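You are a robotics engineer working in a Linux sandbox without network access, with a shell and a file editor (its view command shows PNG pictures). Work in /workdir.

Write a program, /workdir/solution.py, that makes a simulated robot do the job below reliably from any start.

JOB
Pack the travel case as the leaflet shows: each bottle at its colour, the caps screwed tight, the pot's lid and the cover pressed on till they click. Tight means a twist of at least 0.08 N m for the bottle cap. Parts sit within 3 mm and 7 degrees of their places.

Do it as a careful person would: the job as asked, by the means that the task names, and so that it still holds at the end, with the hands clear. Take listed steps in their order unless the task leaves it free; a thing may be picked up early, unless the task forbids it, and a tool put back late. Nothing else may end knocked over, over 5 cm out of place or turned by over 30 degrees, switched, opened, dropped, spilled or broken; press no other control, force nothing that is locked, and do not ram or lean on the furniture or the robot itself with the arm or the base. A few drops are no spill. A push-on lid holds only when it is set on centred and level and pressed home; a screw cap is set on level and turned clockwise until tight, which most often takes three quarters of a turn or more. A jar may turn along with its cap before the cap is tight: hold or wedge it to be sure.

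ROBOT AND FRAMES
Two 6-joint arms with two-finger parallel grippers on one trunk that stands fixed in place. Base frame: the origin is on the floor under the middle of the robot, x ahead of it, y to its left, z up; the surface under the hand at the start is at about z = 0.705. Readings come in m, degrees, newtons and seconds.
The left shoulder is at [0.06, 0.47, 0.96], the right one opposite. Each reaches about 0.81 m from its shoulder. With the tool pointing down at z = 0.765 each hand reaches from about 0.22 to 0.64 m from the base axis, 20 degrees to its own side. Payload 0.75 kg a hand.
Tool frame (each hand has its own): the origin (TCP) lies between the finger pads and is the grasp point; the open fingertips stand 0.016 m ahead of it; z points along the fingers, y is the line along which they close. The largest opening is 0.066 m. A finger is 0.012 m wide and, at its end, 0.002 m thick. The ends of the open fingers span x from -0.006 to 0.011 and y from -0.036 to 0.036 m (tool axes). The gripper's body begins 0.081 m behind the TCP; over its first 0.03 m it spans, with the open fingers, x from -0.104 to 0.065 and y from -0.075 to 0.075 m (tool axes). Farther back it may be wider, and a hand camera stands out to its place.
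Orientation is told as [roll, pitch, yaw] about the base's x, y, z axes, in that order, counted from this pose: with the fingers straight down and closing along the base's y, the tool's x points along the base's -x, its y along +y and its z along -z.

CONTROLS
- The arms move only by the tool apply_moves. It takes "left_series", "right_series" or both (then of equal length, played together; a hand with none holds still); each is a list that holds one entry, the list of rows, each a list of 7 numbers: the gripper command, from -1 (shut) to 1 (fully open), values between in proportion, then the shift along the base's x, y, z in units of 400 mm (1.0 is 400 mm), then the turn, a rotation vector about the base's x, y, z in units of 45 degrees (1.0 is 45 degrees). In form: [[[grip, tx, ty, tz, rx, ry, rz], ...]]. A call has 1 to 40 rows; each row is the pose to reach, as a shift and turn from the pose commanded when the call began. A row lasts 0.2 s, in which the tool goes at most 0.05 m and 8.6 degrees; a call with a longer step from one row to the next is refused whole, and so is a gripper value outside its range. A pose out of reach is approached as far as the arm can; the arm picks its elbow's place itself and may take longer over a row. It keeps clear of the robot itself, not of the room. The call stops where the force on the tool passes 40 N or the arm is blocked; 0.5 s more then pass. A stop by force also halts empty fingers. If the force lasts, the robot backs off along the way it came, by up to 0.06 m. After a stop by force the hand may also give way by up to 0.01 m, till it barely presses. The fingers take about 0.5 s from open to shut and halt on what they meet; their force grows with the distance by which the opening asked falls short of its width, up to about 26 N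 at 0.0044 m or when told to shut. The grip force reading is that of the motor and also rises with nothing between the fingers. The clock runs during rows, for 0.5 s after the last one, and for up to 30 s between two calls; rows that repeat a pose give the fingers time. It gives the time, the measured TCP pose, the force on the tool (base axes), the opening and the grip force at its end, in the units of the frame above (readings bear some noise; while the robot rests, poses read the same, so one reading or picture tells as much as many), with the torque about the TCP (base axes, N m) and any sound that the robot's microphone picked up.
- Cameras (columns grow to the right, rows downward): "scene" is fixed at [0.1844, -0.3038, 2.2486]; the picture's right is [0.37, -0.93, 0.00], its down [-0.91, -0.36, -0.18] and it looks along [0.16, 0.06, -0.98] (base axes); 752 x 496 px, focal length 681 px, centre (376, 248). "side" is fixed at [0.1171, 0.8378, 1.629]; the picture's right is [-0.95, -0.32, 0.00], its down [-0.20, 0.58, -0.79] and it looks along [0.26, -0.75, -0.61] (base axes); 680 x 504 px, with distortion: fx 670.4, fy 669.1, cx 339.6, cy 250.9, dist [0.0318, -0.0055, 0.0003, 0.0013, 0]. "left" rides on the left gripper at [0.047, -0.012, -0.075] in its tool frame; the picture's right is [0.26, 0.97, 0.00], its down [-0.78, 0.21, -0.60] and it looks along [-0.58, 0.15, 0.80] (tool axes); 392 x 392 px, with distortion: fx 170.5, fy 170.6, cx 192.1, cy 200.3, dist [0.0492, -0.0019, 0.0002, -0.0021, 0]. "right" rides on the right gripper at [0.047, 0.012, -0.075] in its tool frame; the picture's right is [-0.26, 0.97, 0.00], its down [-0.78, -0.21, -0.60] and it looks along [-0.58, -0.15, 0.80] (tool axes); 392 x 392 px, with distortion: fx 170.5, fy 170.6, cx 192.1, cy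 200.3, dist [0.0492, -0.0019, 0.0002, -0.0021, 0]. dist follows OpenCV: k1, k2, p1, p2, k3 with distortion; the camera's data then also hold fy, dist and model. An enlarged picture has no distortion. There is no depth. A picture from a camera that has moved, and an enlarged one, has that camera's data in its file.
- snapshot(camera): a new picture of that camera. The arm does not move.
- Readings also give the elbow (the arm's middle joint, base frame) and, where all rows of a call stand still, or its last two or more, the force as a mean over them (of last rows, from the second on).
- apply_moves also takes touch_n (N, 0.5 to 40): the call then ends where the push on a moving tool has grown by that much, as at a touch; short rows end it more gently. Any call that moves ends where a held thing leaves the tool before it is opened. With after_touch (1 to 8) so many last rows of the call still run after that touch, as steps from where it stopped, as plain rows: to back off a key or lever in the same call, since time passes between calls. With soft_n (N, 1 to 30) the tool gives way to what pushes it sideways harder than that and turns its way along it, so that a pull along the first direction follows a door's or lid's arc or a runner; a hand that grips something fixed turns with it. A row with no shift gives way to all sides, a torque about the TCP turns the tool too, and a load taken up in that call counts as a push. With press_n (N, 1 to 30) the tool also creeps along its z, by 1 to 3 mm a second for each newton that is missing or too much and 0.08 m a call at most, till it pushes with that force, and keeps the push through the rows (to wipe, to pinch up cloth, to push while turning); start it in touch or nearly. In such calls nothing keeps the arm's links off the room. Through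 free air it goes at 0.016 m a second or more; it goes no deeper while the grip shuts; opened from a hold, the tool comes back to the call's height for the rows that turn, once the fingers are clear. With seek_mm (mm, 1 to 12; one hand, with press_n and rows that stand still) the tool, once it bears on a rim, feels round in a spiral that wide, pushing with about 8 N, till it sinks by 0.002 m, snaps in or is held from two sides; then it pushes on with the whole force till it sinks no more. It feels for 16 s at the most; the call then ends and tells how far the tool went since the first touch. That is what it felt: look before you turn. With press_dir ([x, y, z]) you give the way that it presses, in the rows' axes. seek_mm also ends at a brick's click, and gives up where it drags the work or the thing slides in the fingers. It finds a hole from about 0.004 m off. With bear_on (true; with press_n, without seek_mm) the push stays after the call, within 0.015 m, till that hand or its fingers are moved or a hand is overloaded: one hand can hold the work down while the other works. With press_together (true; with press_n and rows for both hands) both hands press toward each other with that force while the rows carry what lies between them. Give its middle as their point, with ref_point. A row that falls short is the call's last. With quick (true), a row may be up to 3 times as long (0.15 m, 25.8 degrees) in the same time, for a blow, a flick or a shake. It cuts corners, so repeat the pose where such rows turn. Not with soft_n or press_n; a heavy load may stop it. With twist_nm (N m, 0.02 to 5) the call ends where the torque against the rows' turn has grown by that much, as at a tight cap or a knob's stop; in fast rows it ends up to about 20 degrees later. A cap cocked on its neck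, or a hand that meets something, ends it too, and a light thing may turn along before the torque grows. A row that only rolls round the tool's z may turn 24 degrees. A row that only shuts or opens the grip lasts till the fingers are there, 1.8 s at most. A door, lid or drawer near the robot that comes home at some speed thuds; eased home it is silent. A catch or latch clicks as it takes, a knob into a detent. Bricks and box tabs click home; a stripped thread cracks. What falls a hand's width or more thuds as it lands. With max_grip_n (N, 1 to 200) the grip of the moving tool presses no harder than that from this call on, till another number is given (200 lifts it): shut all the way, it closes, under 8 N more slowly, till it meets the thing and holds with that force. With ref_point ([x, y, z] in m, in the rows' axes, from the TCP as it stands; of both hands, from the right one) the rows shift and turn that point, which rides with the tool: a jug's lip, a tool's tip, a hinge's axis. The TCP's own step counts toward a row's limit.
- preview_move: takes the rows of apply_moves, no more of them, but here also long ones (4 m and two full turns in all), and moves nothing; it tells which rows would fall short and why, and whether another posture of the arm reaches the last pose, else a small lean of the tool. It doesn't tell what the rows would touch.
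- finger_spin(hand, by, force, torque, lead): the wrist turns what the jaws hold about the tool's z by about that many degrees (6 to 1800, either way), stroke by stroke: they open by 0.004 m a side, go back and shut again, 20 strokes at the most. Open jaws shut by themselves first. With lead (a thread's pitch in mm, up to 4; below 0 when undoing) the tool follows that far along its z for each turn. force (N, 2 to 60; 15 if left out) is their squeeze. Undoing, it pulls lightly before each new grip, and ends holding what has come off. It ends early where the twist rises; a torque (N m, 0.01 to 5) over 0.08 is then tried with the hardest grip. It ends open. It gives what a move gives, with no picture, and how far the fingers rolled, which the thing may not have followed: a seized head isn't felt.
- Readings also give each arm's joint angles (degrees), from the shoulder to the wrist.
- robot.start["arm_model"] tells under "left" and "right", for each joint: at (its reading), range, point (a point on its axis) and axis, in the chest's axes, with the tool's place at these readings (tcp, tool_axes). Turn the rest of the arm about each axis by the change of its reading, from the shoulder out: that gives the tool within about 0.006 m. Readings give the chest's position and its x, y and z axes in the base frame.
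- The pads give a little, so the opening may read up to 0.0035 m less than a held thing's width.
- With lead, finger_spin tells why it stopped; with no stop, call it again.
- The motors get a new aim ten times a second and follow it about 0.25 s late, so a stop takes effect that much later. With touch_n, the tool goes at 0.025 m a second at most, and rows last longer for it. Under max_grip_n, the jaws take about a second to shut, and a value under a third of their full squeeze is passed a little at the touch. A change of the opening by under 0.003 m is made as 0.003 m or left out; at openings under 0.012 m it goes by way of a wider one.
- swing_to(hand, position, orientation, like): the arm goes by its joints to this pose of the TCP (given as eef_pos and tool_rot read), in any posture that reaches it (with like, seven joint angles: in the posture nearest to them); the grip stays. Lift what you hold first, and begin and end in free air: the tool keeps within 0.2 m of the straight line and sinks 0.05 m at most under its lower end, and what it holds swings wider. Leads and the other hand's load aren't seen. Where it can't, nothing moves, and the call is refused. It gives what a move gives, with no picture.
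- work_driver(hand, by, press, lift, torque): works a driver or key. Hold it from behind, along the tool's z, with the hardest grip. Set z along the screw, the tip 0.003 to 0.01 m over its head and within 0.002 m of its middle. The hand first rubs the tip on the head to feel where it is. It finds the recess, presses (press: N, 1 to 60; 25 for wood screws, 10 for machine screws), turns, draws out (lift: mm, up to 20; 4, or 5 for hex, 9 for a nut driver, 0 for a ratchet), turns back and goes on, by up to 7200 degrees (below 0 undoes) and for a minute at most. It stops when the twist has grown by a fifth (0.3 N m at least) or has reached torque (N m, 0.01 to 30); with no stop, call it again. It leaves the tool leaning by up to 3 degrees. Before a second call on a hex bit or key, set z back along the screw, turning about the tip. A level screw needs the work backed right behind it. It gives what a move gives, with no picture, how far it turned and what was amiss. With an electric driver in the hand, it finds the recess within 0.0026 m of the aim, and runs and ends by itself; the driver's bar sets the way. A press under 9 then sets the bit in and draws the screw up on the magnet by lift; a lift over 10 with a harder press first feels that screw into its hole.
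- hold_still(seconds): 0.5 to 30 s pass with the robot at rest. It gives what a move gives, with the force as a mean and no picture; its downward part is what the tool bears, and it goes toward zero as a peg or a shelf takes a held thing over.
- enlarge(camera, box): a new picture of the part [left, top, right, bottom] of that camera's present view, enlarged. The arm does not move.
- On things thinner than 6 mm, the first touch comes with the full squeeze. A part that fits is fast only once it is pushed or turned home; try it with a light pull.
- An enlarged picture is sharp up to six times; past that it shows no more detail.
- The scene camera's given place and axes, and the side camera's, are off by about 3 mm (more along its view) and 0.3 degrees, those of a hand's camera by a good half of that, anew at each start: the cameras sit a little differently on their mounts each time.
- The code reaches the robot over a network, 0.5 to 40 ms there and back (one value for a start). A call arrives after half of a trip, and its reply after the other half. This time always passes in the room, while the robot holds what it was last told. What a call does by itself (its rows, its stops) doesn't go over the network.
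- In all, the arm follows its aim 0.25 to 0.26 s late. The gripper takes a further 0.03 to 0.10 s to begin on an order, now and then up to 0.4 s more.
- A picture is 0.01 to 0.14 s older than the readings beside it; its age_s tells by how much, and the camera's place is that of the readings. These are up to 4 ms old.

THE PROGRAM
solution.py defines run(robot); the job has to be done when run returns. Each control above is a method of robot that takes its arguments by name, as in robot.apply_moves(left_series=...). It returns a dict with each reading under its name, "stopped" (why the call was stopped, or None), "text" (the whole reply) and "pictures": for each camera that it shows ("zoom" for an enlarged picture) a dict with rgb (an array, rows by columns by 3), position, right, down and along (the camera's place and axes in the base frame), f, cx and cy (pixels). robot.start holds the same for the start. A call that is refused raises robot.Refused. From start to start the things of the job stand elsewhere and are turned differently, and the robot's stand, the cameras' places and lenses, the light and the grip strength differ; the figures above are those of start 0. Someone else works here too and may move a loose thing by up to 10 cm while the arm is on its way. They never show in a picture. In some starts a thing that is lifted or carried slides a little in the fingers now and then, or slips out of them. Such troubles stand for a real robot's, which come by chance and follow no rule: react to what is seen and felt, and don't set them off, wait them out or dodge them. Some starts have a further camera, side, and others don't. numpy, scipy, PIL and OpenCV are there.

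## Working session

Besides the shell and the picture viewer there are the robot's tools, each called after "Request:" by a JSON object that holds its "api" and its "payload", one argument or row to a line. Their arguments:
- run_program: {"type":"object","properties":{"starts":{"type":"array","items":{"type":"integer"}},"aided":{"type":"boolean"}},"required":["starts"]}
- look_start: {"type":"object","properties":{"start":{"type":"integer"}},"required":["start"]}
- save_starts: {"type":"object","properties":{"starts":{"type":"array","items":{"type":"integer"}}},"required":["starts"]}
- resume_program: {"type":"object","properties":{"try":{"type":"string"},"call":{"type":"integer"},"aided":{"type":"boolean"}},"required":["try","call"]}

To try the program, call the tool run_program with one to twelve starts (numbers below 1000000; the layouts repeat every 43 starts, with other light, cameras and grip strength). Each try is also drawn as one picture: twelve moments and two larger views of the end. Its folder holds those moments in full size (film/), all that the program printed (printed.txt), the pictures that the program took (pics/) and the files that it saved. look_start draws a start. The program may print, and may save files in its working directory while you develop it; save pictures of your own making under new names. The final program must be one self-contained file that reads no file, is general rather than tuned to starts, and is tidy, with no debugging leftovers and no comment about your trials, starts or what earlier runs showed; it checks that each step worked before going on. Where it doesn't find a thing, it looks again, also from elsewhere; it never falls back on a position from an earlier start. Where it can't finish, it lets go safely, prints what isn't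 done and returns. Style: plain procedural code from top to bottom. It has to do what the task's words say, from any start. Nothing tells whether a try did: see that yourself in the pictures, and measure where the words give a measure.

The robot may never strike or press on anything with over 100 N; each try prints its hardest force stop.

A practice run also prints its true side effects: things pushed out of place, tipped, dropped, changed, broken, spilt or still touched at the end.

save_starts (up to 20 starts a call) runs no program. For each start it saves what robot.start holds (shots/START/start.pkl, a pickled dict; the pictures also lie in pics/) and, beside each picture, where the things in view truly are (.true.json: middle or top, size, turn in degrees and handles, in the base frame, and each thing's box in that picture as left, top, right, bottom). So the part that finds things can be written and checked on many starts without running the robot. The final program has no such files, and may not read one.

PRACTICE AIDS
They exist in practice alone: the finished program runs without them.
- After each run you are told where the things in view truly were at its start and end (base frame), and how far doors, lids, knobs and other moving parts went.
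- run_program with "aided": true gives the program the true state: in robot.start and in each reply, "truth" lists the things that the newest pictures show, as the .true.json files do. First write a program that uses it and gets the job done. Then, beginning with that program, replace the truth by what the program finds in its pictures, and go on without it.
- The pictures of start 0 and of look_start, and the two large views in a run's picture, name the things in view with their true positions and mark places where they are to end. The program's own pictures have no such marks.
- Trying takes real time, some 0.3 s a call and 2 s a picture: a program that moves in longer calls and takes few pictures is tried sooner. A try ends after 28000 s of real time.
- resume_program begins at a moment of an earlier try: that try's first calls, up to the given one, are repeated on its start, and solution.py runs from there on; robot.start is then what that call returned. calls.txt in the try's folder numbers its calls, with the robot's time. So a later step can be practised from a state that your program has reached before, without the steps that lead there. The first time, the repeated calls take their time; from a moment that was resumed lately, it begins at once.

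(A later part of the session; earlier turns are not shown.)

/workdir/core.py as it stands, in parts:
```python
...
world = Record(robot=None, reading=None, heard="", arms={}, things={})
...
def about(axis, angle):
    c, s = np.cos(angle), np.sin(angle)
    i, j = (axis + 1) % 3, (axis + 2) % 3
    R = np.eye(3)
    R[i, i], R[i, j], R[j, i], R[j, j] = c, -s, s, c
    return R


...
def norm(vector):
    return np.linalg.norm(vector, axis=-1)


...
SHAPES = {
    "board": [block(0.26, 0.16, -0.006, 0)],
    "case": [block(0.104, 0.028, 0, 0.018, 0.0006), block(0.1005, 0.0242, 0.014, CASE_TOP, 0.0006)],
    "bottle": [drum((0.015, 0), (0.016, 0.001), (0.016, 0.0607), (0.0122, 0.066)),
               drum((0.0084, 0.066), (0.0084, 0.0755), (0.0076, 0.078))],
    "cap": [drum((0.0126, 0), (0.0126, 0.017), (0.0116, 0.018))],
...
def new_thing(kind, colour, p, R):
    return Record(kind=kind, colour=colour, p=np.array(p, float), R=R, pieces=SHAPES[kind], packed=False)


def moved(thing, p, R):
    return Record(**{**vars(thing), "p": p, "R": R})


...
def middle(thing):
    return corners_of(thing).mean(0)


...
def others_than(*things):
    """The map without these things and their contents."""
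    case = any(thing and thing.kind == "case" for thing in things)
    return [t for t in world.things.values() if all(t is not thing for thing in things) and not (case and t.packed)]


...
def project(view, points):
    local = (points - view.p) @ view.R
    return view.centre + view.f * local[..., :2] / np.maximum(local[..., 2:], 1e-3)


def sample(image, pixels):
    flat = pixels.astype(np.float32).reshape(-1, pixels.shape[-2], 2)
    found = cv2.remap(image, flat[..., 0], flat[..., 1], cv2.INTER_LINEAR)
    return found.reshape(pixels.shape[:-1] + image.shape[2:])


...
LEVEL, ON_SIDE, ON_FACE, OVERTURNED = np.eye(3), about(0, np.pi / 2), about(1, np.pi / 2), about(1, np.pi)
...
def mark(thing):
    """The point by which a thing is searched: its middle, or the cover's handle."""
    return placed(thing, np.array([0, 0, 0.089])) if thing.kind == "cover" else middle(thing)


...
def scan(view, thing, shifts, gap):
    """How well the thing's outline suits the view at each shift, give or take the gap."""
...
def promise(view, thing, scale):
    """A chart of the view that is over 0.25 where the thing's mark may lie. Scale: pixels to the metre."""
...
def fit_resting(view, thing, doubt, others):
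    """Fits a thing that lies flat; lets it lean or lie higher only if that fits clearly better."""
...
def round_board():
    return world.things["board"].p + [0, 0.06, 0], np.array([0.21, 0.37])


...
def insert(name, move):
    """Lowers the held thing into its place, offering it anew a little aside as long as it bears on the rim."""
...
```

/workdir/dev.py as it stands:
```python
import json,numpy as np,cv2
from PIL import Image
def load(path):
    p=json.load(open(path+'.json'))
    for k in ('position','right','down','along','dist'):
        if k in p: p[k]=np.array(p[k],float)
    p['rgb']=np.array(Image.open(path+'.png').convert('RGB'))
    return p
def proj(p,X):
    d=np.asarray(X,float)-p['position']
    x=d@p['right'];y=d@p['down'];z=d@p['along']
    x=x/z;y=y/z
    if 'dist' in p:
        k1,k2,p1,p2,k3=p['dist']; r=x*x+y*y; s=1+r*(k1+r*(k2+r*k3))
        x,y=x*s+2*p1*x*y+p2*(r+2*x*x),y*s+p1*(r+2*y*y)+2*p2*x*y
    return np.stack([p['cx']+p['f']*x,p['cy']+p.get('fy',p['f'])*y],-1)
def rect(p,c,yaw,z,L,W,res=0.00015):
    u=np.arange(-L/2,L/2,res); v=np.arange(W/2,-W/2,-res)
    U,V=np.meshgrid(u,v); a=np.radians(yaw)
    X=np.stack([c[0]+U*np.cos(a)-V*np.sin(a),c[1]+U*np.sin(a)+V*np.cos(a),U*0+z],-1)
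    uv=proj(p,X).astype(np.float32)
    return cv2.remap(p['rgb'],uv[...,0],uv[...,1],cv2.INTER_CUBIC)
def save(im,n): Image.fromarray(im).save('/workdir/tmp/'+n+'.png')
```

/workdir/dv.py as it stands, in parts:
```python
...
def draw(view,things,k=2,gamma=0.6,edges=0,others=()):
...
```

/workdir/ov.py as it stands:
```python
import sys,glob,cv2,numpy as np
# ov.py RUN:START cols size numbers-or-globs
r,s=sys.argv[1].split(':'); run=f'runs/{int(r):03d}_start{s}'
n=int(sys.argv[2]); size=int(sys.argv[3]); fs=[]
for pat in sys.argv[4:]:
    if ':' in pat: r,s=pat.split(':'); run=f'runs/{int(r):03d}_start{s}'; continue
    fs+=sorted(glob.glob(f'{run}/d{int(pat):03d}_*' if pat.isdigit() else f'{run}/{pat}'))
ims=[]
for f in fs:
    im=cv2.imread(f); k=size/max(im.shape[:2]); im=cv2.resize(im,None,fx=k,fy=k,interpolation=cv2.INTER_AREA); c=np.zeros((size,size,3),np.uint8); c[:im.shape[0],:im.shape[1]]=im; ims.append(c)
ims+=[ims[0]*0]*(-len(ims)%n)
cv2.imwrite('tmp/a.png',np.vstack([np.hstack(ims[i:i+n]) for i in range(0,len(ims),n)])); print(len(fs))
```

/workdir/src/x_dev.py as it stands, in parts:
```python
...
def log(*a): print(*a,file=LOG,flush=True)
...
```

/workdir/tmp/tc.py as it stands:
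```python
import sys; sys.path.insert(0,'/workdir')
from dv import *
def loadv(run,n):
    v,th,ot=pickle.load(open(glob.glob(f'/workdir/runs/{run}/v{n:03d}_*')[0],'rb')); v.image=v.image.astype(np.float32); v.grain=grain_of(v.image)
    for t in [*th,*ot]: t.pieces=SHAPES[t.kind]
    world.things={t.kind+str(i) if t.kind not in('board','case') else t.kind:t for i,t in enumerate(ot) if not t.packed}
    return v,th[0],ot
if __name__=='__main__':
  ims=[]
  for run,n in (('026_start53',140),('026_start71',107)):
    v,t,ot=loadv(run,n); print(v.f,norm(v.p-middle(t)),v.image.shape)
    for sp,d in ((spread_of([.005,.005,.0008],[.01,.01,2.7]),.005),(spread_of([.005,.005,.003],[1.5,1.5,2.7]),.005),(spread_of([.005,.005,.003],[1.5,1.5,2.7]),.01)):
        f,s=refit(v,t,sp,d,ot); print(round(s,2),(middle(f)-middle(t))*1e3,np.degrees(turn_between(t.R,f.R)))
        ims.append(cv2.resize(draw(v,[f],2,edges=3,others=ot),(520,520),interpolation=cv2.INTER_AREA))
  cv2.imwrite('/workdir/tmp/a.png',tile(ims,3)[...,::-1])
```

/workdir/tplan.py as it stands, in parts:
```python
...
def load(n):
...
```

View /workdir/tmp/a.png

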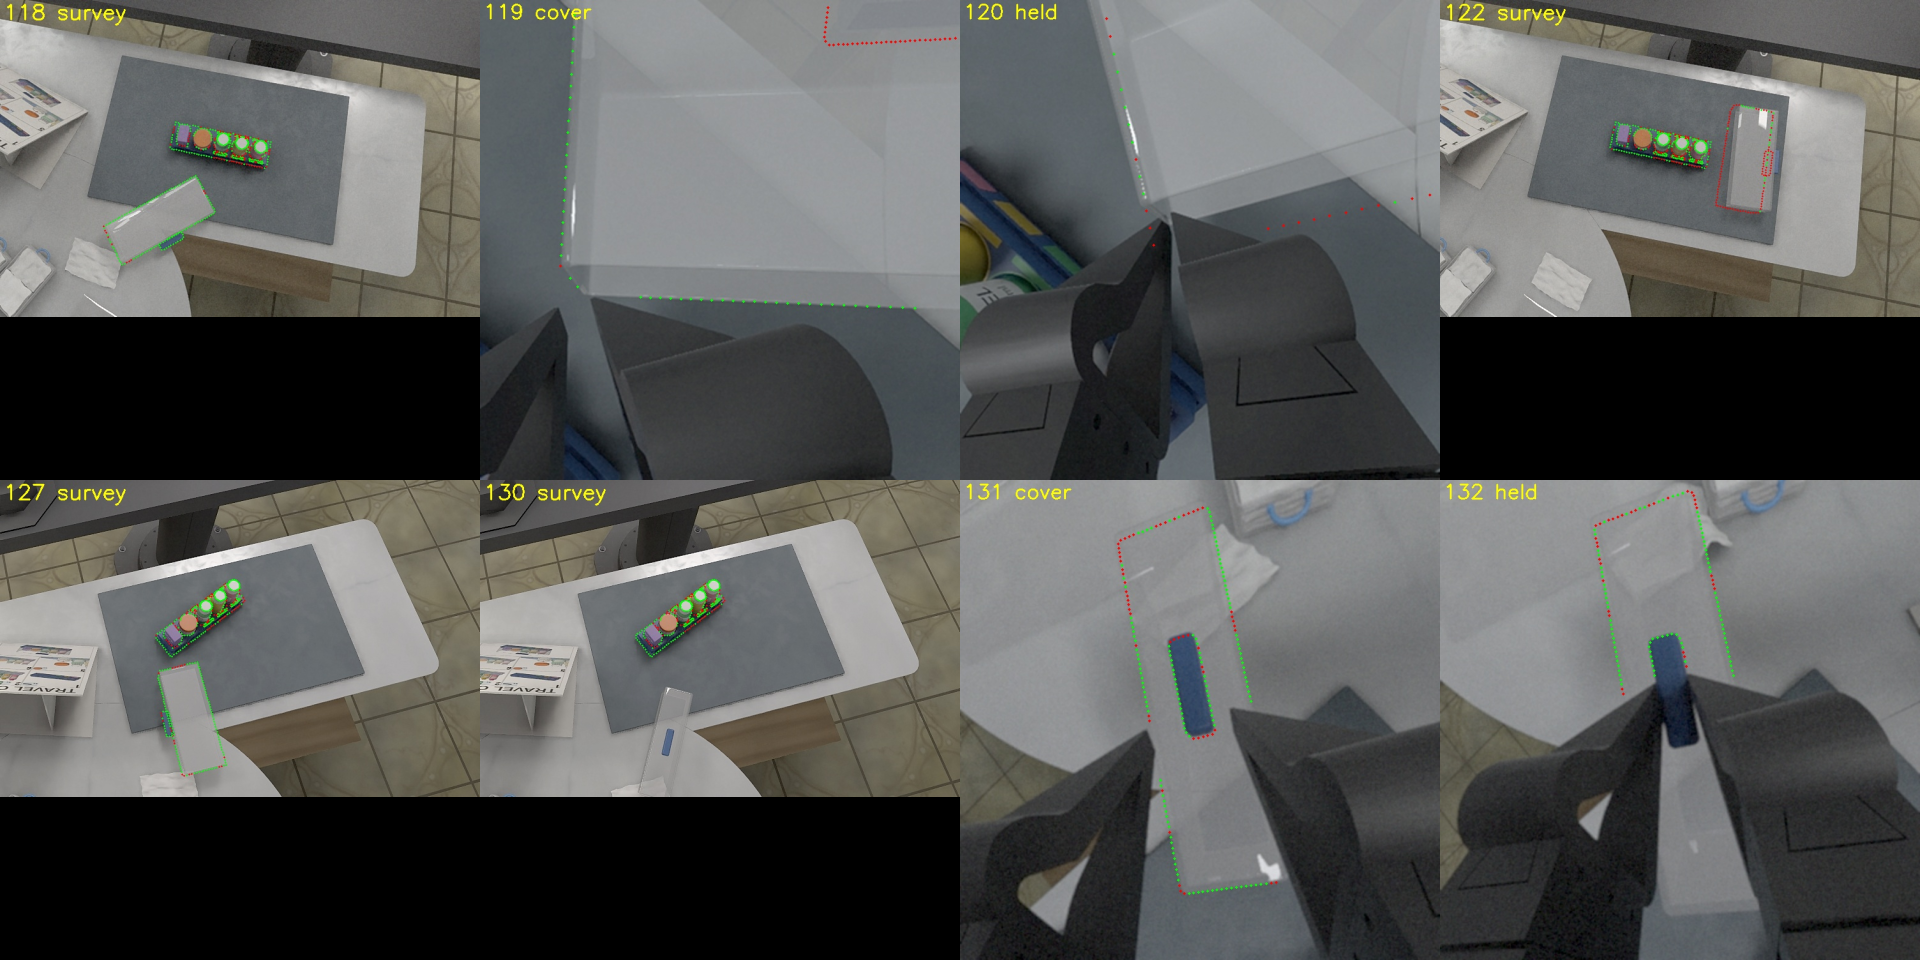

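```bash
cd /workdir; cat > tmp/droop.py <<'E'
import glob,re,json,pickle,sys,numpy as np
sys.path.insert(0,'/workdir')
from dv import *
for f in sorted(glob.glob('runs/03[0-4]_*/log.txt')+glob.glob('runs/02[4-9]_*/log.txt')):
    lines=open(f).read().split('\n'); cur=None; out=[]
    for i,l in enumerate(lines):
        if l.startswith('MOVE'): cur=l.split()[4] if l.split()[1]=='cover' and 'False' in l else None
        if cur and l.startswith(' lifted'): out.append('|%s lift-miss %s'%(cur,re.findall(r'\[([^\]]*)\]',l)[0].split()[2]))
        if cur and l.startswith('held'):
            n=next(int(m.strip()[1:-1]) for m in lines[i+1:i+3] if re.fullmatch(r'\s+\[\d+\]',m))
            T=json.load(open(f[:-7]+'t%03d.json'%n)) or []
            t=[t for t in T if 'cover' in t['name']]
            th=pickle.load(open(glob.glob(f[:-7]+'v%03d_*'%n)[0],'rb'))[1][0]; th.pieces=SHAPES['cover']
            if t: out.append('s%s dz%.0f'%(l.split()[-1],(t[0]['centre'][2]-middle(th)[2])*1e3))
    if out: print(f[5:-8],*out)
E
OMP_NUM_THREADS=1 python3 tmp/droop.py
```

```text
024_start0 |0.002 lift-miss 7.7 s0.06 dz-7 s0.98 dz-5 |0.05 lift-miss 3.9 s0.94 dz0 s0.97 dz-0
024_start19 |0.002 lift-miss 1.2 s0.32 dz-6 s0.08 dz17 |0.05 lift-miss 4.6 s0.52 dz4 s0.49 dz-1
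024_start27 |0.05 lift-miss -1.1 s0.90 dz-2 s0.90 dz-2
024_start5 |0.05 lift-miss 6. s0.79 dz1 s0.82 dz-1
026_start46 |0.05 lift-miss 6.2 s0.91 dz1 s0.87 dz-1
026_start49 |0.05 lift-miss -1.2 s0.95 dz-2 s0.99 dz-1
026_start50 |0.05 lift-miss 4.4 s0.94 dz-2 s0.88 dz-2
026_start51 |0.002 lift-miss 4.2 s0.59 dz-2 s0.58 dz-2 |0.05 lift-miss 0.9 s0.96 dz-1 s0.98 dz-0
026_start55 |0.002 lift-miss 4.8 s0.52 dz0 s0.35 dz-0 |0.05 lift-miss 0.2 s0.94 dz1 s0.78 dz-1
026_start56 |0.05 lift-miss 3.8 s0.98 dz-1 s0.93 dz-2
026_start57 |0.002 lift-miss 4.2 s0.55 dz1 s0.56 dz-1 |0.05 lift-miss 1.6 s0.82 dz0 s0.79 dz-1
026_start63 |0.05 lift-miss 6.7 s0.66 dz1 s0.60 dz-1
026_start65 |0.05 lift-miss 2.1 s0.88 dz3 s0.99 dz2
033_start44 |0.05 lift-miss 0.6 s0.98 dz-1 s0.95 dz-1
033_start49 |0.05 lift-miss 6.1 s0.96 dz-1 s0.96 dz0
033_start53 |0.002 lift-miss 1.2 s0.90 dz-2 s0.93 dz-2 |0.05 lift-miss 4. s0.83 dz4 s0.83 dz0
033_start54 |0.002 lift-miss 2.7 s0.80 dz-2 s0.86 dz0 |0.05 lift-miss 2.6 s0.79 dz1 s0.82 dz-1
033_start58 |0.002 lift-miss 2.1 s0.98 dz-2 s1.00 dz-2 |0.05 lift-miss 5.3 s0.85 dz-1 s0.82 dz-1 |0.002 lift-miss -0.6 s1.00 dz-3 s1.00 dz-3 |0.05 lift-miss 5.3 s0.95 dz-2 s0.96 dz-1
033_start60 |0.05 lift-miss 5.6 s0.94 dz-1 s0.99 dz0
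033_start71 |0.002 lift-miss 3.2 s0.98 dz-1 s0.98 dz-1 |0.05 lift-miss 0.8 s0.92 dz-0 s0.97 dz1
033_start72 |0.002 lift-miss 6.8 s0.71 dz2 s0.59 dz14 |0.05 lift-miss 3.3 s0.90 dz-1 s0.90 dz0
034_start47 |0.05 lift-miss 1.7 s0.89 dz-0 s0.77 dz-2
034_start49 |0.05 lift-miss 3.4 s0.97 dz-2 s0.96 dz0
034_start52 |0.002 lift-miss 2. s0.93 dz-1 s0.93 dz-2 |0.05 lift-miss 2.5 s0.98 dz-1 s0.99 dz0
034_start59 |0.002 lift-miss 4.6 s0.96 dz-3 s0.94 dz-3 |0.05 lift-miss 0.1 s0.76 dz0 s0.84 dz-1
034_start61 |0.05 lift-miss 5.2 s0.84 dz-0 s0.83 dz-2
034_start62 |0.002 lift-miss -2.2 s0.86 dz3 s0.82 dz0 |0.05 lift-miss 9.2 s0.97 dz1 s0.95 dz1
034_start67 |0.05 lift-miss 4.9 s0.68 dz6 s0.82 dz-1
034_start69 |0.05 lift-miss -0.6 s0.92 dz-2 s0.98 dz-0
034_start70 |0.05 lift-miss 3.8 s0.89 dz-0 s0.80 dz-1
```

View /workdir/runs/035_start30/film.png

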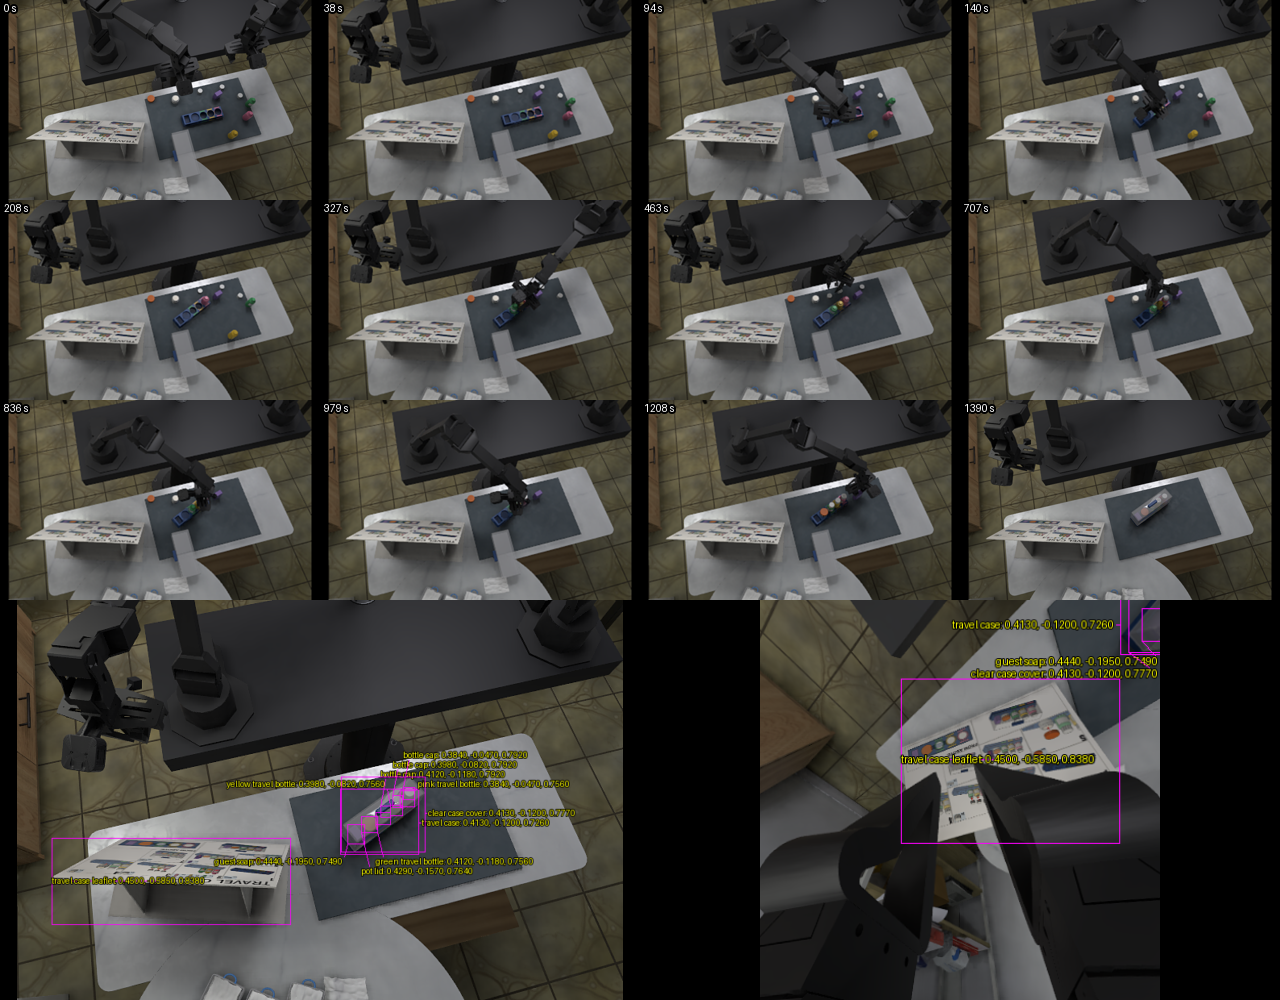

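```bash
cd /workdir; for f in runs/026_*/log.txt runs/03[3-5]_*/log.txt; do awk -v f=${f:5:11} '/^MOVE/{m=$2" "$3" "$4" "$5" "$6} /left the tool/{match($0,/row [0-9]+/); print f,m,"LEFT",substr($0,RSTART,RLENGTH)} /^TROUBLE.*not in the fingers/{print f,m,"notin"}' $f; done; cat tmp/t45.py; python3 ov.py 035:40 3 600 'd0[0-3]*survey*' 
```

```text
026_start46 cover right True 0.014 t1091 LEFT row 3
026_start46 cover right True 0.014 t1091 notin
026_start49 cover left False 0.05 t1264 notin
026_start53 cover left False 0.05 t1582 notin
026_start53 cover left False 0.05 t1603 notin
026_start53 cover right False 0.05 t1734 notin
026_start65 green cap left True 0.025 notin
026_start71 cover left False 0.05 t1101 notin
026_start71 cover left False 0.05 t1186 notin
026_start71 cover left False 0.05 t1230 notin
026_start71 cover left False 0.05 t1274 notin
026_start71 cover left False 0.05 t1363 notin
033_start44 green bottle left True 0.032 LEFT row 4
033_start44 green bottle left True 0.032 LEFT row 4
033_start44 green bottle left True 0.032 notin
033_start47 case right False 0.0485 t92 notin
033_start47 case right False 0.0485 t133 notin
033_start47 case right False 0.0485 t192 notin
033_start47 case right False 0.0485 t239 notin
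033_start47 case right False 0.0485 t280 notin
033_start47 case right False 0.0485 t320 notin
033_start47 case right False 0.0485 t360 notin
033_start47 case right False 0.0485 t402 notin
033_start47 case right False 0.0485 t448 notin
033_start47 case right False 0.0485 t1378 notin
033_start47 green cap left False 0.025 notin
033_start58 cover right True 0.014 t1302 LEFT row 6
033_start66 soap right True 0.036 t1474 LEFT row 5
033_start72 pot right True 0.038 t990 notin
034_start47 pot right True 0.038 t839 LEFT row 7
034_start59 green bottle left True 0.032 notin
034_start59 green cap left True 0.025 notin
034_start62 pink cap right True 0.025 notin
034_start66 cover right True 0.014 t1440 LEFT row 4
035_start30 cover right False 0.05 t1260 LEFT row 8
035_start33 cover right True 0.014 t1090 LEFT row 4
035_start33 cover right True 0.014 t1090 LEFT row 4
035_start33 cover right True 0.014 t1090 notin
035_start35 soap right True 0.036 t1007 LEFT row 4
035_start36 cover right False 0.002 t1367 LEFT row 6
035_start37 pink cap left True 0.025 notin
import sys; sys.path.insert(0,'/workdir')
from dv import *
vars(world).update(pickle.load(open('runs/033_start45/state_339.pkl','rb')))
for t in world.things.values(): t.pieces=SHAPES[t.kind]
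S.DEBUG=True
for n,t in world.things.items(): print(n,t.p*1e3,t.R[:,2],t.packed,askew(t))
th=world.things['pink cap']; g=grips('cap')[0]; arm=world.arms['right']
for pose in (th,moved(th,th.p+[.003,0,0],th.R),seat('pink cap')):
    p,R=placed(pose,g.p),pose.R@g.R
    print(strain(arm,p,R,LIFT)); print(np.array([jaw_room(arm,a,b,LIFT,.033,others_than(th)) for a,b in zip(p,R)])*1e3)
name,m=choose_move(['pink cap']); print(m.goal.p)
17
```

View /workdir/tmp/a.png

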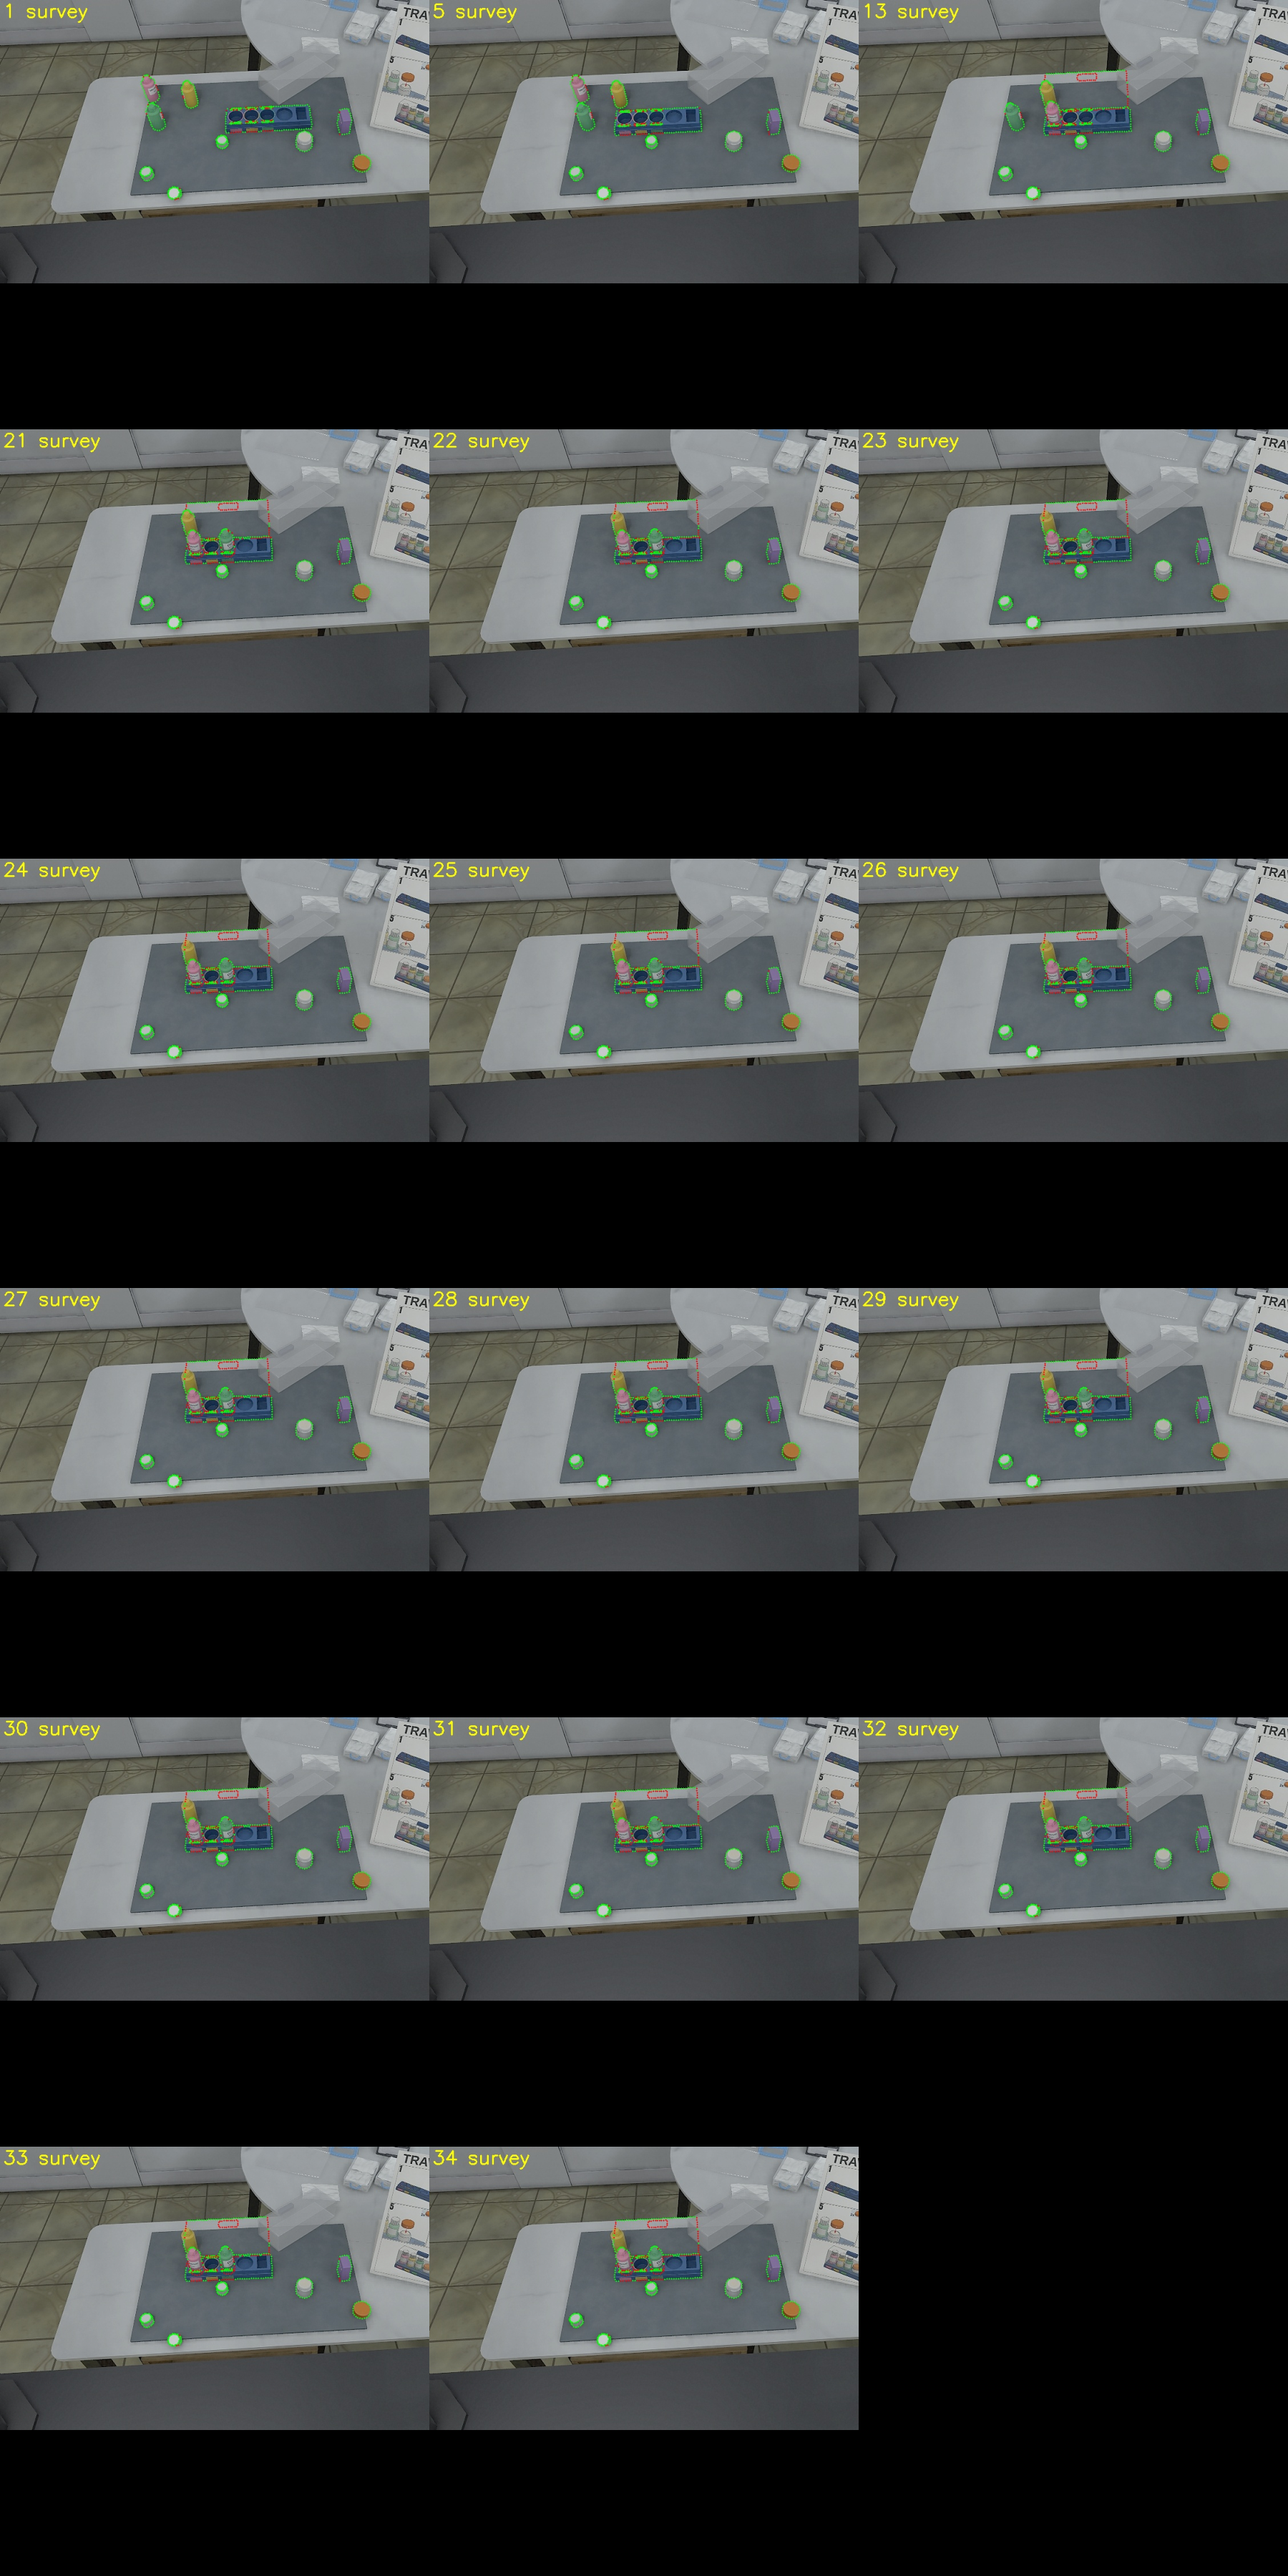

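```bash
cd /workdir; grep -n -E "cover|SURVEY|STATE|mount" runs/035_start40/log.txt | head -90 | cut -c1-100| sed 's/  */ /g' | awk '{printf "%s | ", $0} END{print ""}' | fold -w 4000; ls runs/035_start40/pics | head -20; ls runs/035_start40/pics | wc -l
```

```text
4: guess cover 0.56 0.37 [423.2 -4.7 759. ] 1.0 | 5: guess cover 0.56 0.38 [423.2 -4.7 759. ] 1.0 | 6: guess cover 0.52 0.16 [471.5 4. 739. ] 0.0 | 7: guess cover 0.48 0.16 [472.3 6.8 739. ] -0.0 | 8: guess cover 0.48 0.26 [423.5 32. 759. ] 1.0 | 9: guess cover 0.48 0.27 [423.5 34.3 759. ] 1.0 | 10: guess cover 0.48 0.21 [399.7 3.1 738.9] 0.0 | 11: guess cover 0.48 0.36 [636.1 170.4 739. ] 0.0 | 60: guess cover 0.56 0.20 [420.3 -1.7 759. ] 1.0 | 61: guess cover 0.56 0.18 [420.3 -1.6 759. ] 1.0 | 62: guess cover 0.53 0.08 [ 421.9 -445.5 733.1] 0.0 | 63: guess cover 0.49 0.15 [474.2 83. 739. ] -0.0 | 64: guess cover 0.48 0.18 [399.2 8.7 739. ] 0.0 | 65: guess cover 0.48 0.13 [ 427.3 -371.8 753. ] 1.0 | 66: guess cover 0.48 0.11 [ 427.3 -371.7 753. ] 1.0 | 67: guess cover 0.47 0.39 [636.2 170.5 738.9] 0.0 | 68:mount left [-0.9 -1.5 2. ] 0.91 [0. 0. 0.] | 78:mount right [ 2. -1. -0.9] 0.96 [0. 0. 0.] | 89:SURVEY ['cover'] | 91: guess cover 0.56 0.17 [420.9 -4.6 758.9] 1.0 | 92: guess cover 0.56 0.21 [420.6 -4.5 759. ] 1.0 | 93: guess cover 0.52 0.11 [470. -0.4 739.1] -0.0 | 94: guess cover 0.50 0.15 [476.2 79.9 739. ] 0.0 | 95: guess cover 0.48 0.24 [423.5 34.4 759. ] 1.0 | 96: guess cover 0.48 0.25 [423.5 34.6 759. ] 1.0 | 97: guess cover 0.48 0.23 [401.8 4.5 739. ] 0.0 | 98: guess cover 0.47 0.17 [400.1 12.4 739. ] 0.0 | 99: guess cover 0.56 0.17 [420.1 -2.1 759.2] 1.0 | 100: guess cover 0.56 0.17 [420.1 0.1 759.1] 1.0 | 101: guess cover 0.53 0.06 [ 417.1 -441.1 733. ] 0.0 | 102: guess cover 0.50 0.13 [476.7 80.7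 739.1] -0.0 | 103: guess cover 0.48 0.15 [399.3 12.5 739. ] 0.0 | 104: guess cover 0.48 0.13 [472. -94.1 738.9] 0.0 | 105: guess cover 0.48 0.27 [ 428.6 -368.6 752.9] 1.0 | 106: guess cover 0.48 0.24 [ 428.6 -368.7 752.9] 1.0 | 107: guess cover 0.47 0.26 [478.4 -94.4 738.6] -0.0 | 108: guess cover 0.44 0.23 [442.7 -70.2 759.2] 1.0 | 109: guess cover 0.44 0.23 [442.8 -69.5 759.2] 1.0 | 110: guess cover 0.41 0.17 [478.3 -49.5 739.2] -0.0 | 111: guess cover 0.40 0.16 [ 392.9 -103. 739. ] 0.0 | 112: guess cover 0.38 0.48 [ 392.5 -161. 739.4] 0.0 | 113: guess cover 0.38 0.47 [ 454.1 -175.8 739.6] 0.0 | 114: guess cover 0.38 0.30 [ 351.8 -171.3 748.2] -0.05 | 115: guess cover 0.46 0.36 [470.1 -20. 759. ] 1.0 | 116: guess cover 0.46 0.38 [469.9 -19.9 758.6] 1.0 | 117: guess cover 0.45 0.27 [475.3 -52.5 758.6] 1.0 | 118: guess cover 0.45 0.26 [474.8 -53.2 758.8] 1.0 | 119: guess cover 0.44 0.19 [454.1 -42.8 738.9] 0.0 | 120: guess cover 0.42 0.24 [450.8 -96.2 758.8] 1.0 | 121: guess cover 0.42 0.25 [451.6 -92.9 759.6] 1.0 | 122: guess cover 0.40 0.38 [537.3 -23.6 738.3] -0.0 | 123: guess cover 0.46 0.18 [456.2 46.3 739.5] 0.0 | 124: guess cover 0.42 0.21 [435. 84.8 757.8] 1.0 | 125: guess cover 0.42 0.20 [434.6 85.2 758.1] 1.0 | 126: guess cover 0.42 0.19 [456.8 130.8 738.9] -0.0 | 127: guess cover 0.39 0.14 [476.1 41.3 738.6] 0.0 | 128: guess cover 0.35 0.07 [495.7 264.8 738.8] 0.0 | 129: guess cover 0.35 0.27 [434.3 223.9 758.9] 1.0 | 130: guess cover 0.35 0.30 [434.4 224.2 758.9] 1.0 | 131: guess cover 0.46 0.25 [470.7 67.7 758.8] 1.0 | 132: guess cover 0.46 0.32 [469.8 68.7 759.3] 1.0 | 133: guess cover 0.45 0.24 [465. 65. 759.] 1.0 | 134: guess cover 0.45 0.24 [465. 65. 758.9] 1.0 | 135: guess cover 0.42 0.13 [519.6 56.3 739.1] -0.0 | 136: guess cover 0.42 0.56 [638.1 111.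 754.8] 1.0 | 137: guess cover 0.42 0.57 [638. 109. 755.] 1.0 | 138: guess cover 0.40 0.22 [461.1 70.3 758.9] 1.0 | 139: guess cover 0.40 0.48 [436.6 263.7 759.1] 1.0 | 140: guess cover 0.40 0.48 [436.8 263.6 759. ] 1.0 | 141: guess cover 0.37 0.47 [437.4 263.5 758.6] 1.0 | 142: guess cover 0.37 0.38 [437.8 263.1 758. ] 1.0 | 143: guess cover 0.34 0.49 [293.9 448.1 731. ] 0.0 | 144: guess cover 0.33 0.40 [370.9 329.9 739.1] 0.0 | 145: guess cover 0.33 0.40 [370.9 405.7 733. ] -0.0 | 146: guess cover 0.32 0.15 [339.9 248.2 739.6] 0.0 | 147: guess cover 0.40 0.13 [555.5 214.7 739.4] 0.0 | 148: guess cover 0.37 0.05 [590.8 204.3 739.2] 0.0 | 149: guess cover
 0.37 0.13 [588.5 263.3 739. ] -0.0 | 150: guess cover 0.35 0.37 [592.1 371.1 732.8] 0.0 | 151: guess cover 0.35 0.13 [576.5 278.8 758.4] 1.0 | 152: guess cover 0.35 0.14 [578.1 278.3 758.5] 1.0 | 153: guess cover 0.34 0.35 [535.5 494.7 732.6] -0.0 | 154: guess cover 0.34 0.20 [569.3 259. 739.2] 0.0 | 155: guess cover 0.41 0.28 [ 435.6 -369.8 752.5] 1.0 | 156: guess cover 0.41 0.22 [ 435.6 -369.3 754.5] 1.0 | 157: guess cover 0.39 0.18 [ 442.5 -364.8 752.3] 1.0 | 158: guess cover 0.39 0.24 [ 444. -365.9 751.3] 1.0 | 159: guess cover 0.35 0.41 [ 513.9 -270.9 733. ] 0.0 | 160: guess cover 0.35 0.39 [ 556.4 -270.8 732.7] -0.0 | 161: guess cover 0.32 0.17 [ 478.8 -233.8 739. ] 0.0 | 
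000_left.json
000_left.png
000_right.json
000_right.png
000_scene.json
000_scene.png
000_side.json
000_side.png
007_zoom.json
007_zoom.png
008_zoom.json
008_zoom.png
009_zoom.json
009_zoom.png
010_scene.json
010_scene.png
011_zoom.json
011_zoom.png
012_zoom.json
012_zoom.png
1056
```

Request:
{"api": "save_starts", "payload": {
  "starts": [30,31,32,33,34,35,36,37,38,39,40,41]
}}

```text
shots/30: start.pkl, pics/000_scene.true.json, pics/000_right.true.json, pics/000_left.true.json, pics/000_side.true.json
shots/31: start.pkl, pics/000_scene.true.json, pics/000_right.true.json, pics/000_left.true.json, pics/000_side.true.json
shots/32: start.pkl, pics/000_scene.true.json, pics/000_right.true.json, pics/000_left.true.json, pics/000_side.true.json
shots/33: start.pkl, pics/000_scene.true.json, pics/000_right.true.json, pics/000_left.true.json, pics/000_side.true.json
shots/34: start.pkl, pics/000_scene.true.json, pics/000_right.true.json, pics/000_left.true.json, pics/000_side.true.json
shots/35: start.pkl, pics/000_scene.true.json, pics/000_right.true.json, pics/000_left.true.json, pics/000_side.true.json
shots/36: start.pkl, pics/000_scene.true.json, pics/000_right.true.json, pics/000_left.true.json, pics/000_side.true.json
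shots/37: start.pkl, pics/000_scene.true.json, pics/000_right.true.json, pics/000_left.true.json, pics/000_side.true.json
shots/38: start.pkl, pics/000_scene.true.json, pics/000_right.true.json, pics/000_left.true.json, pics/000_side.true.json
shots/39: start.pkl, pics/000_scene.true.json, pics/000_right.true.json, pics/000_left.true.json, pics/000_side.true.json
shots/40: start.pkl, pics/000_scene.true.json, pics/000_right.true.json, pics/000_left.true.json, pics/000_side.true.json
shots/41: start.pkl, pics/000_scene.true.json, pics/000_right.true.json, pics/000_left.true.json, pics/000_side.true.json
```

```bash
cd /workdir; cat > tmp/t40.py <<'E'
import sys; sys.path.insert(0,'/workdir/tmp')
from tc import *
v,th,ot=pickle.load(open('runs/035_start40/v001_survey.pkl','rb')); v.image=v.image.astype(np.float32)
vars(world).update(pickle.load(open('runs/035_start40/state_201.pkl','rb')))
for t in world.things.values(): t.pieces=SHAPES[t.kind]
scale=v.f/norm(round_board()[0]-v.p); print(scale,v.image.shape,v.grain)
c=new_thing('cover','clear',[0,0,0],LEVEL)
ch=promise(v,c,scale)
best=None
for yaw in (127,-53):
    R=about(2,np.radians(yaw))@ON_SIDE; t=moved(c,np.array([.613,-.098,.739])-R[:,2]*.048,R)
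    f,s=fit_resting(v,t,.008,others_than()); print(yaw,s,middle(f),sample(ch,project(v,mark(f)[None])),scan(v,f,np.zeros((1,3)),0.005))
    if best is None or s>best[0]: best=s,f
u=project(v,middle(best[1])).astype(int); y0=max(u[1]-90,0)
crop=lambda im:cv2.resize(im[y0:y0+180,u[0]-120:u[0]+120],None,fx=2.6,fy=2.6,interpolation=cv2.INTER_CUBIC)
cv2.imwrite('tmp/a.png',np.hstack([crop(draw(v,[],1)),crop(draw(v,[best[1]],1,edges=3)),crop(np.repeat(np.clip(128+ch*300,0,255)[...,None],3,2).astype(np.uint8))])[...,::-1])
E
OMP_NUM_THREADS=1 python3 tmp/t40.py
```

```text
705.6312033118184 (496, 752, 3) 1.3743716
127 0.7211538461538461 [ 0.62 -0.1   0.74] [0.18] [0.43]
-53 0.6610169491525424 [ 0.61 -0.11  0.74] [-0.17] [0.43]
```

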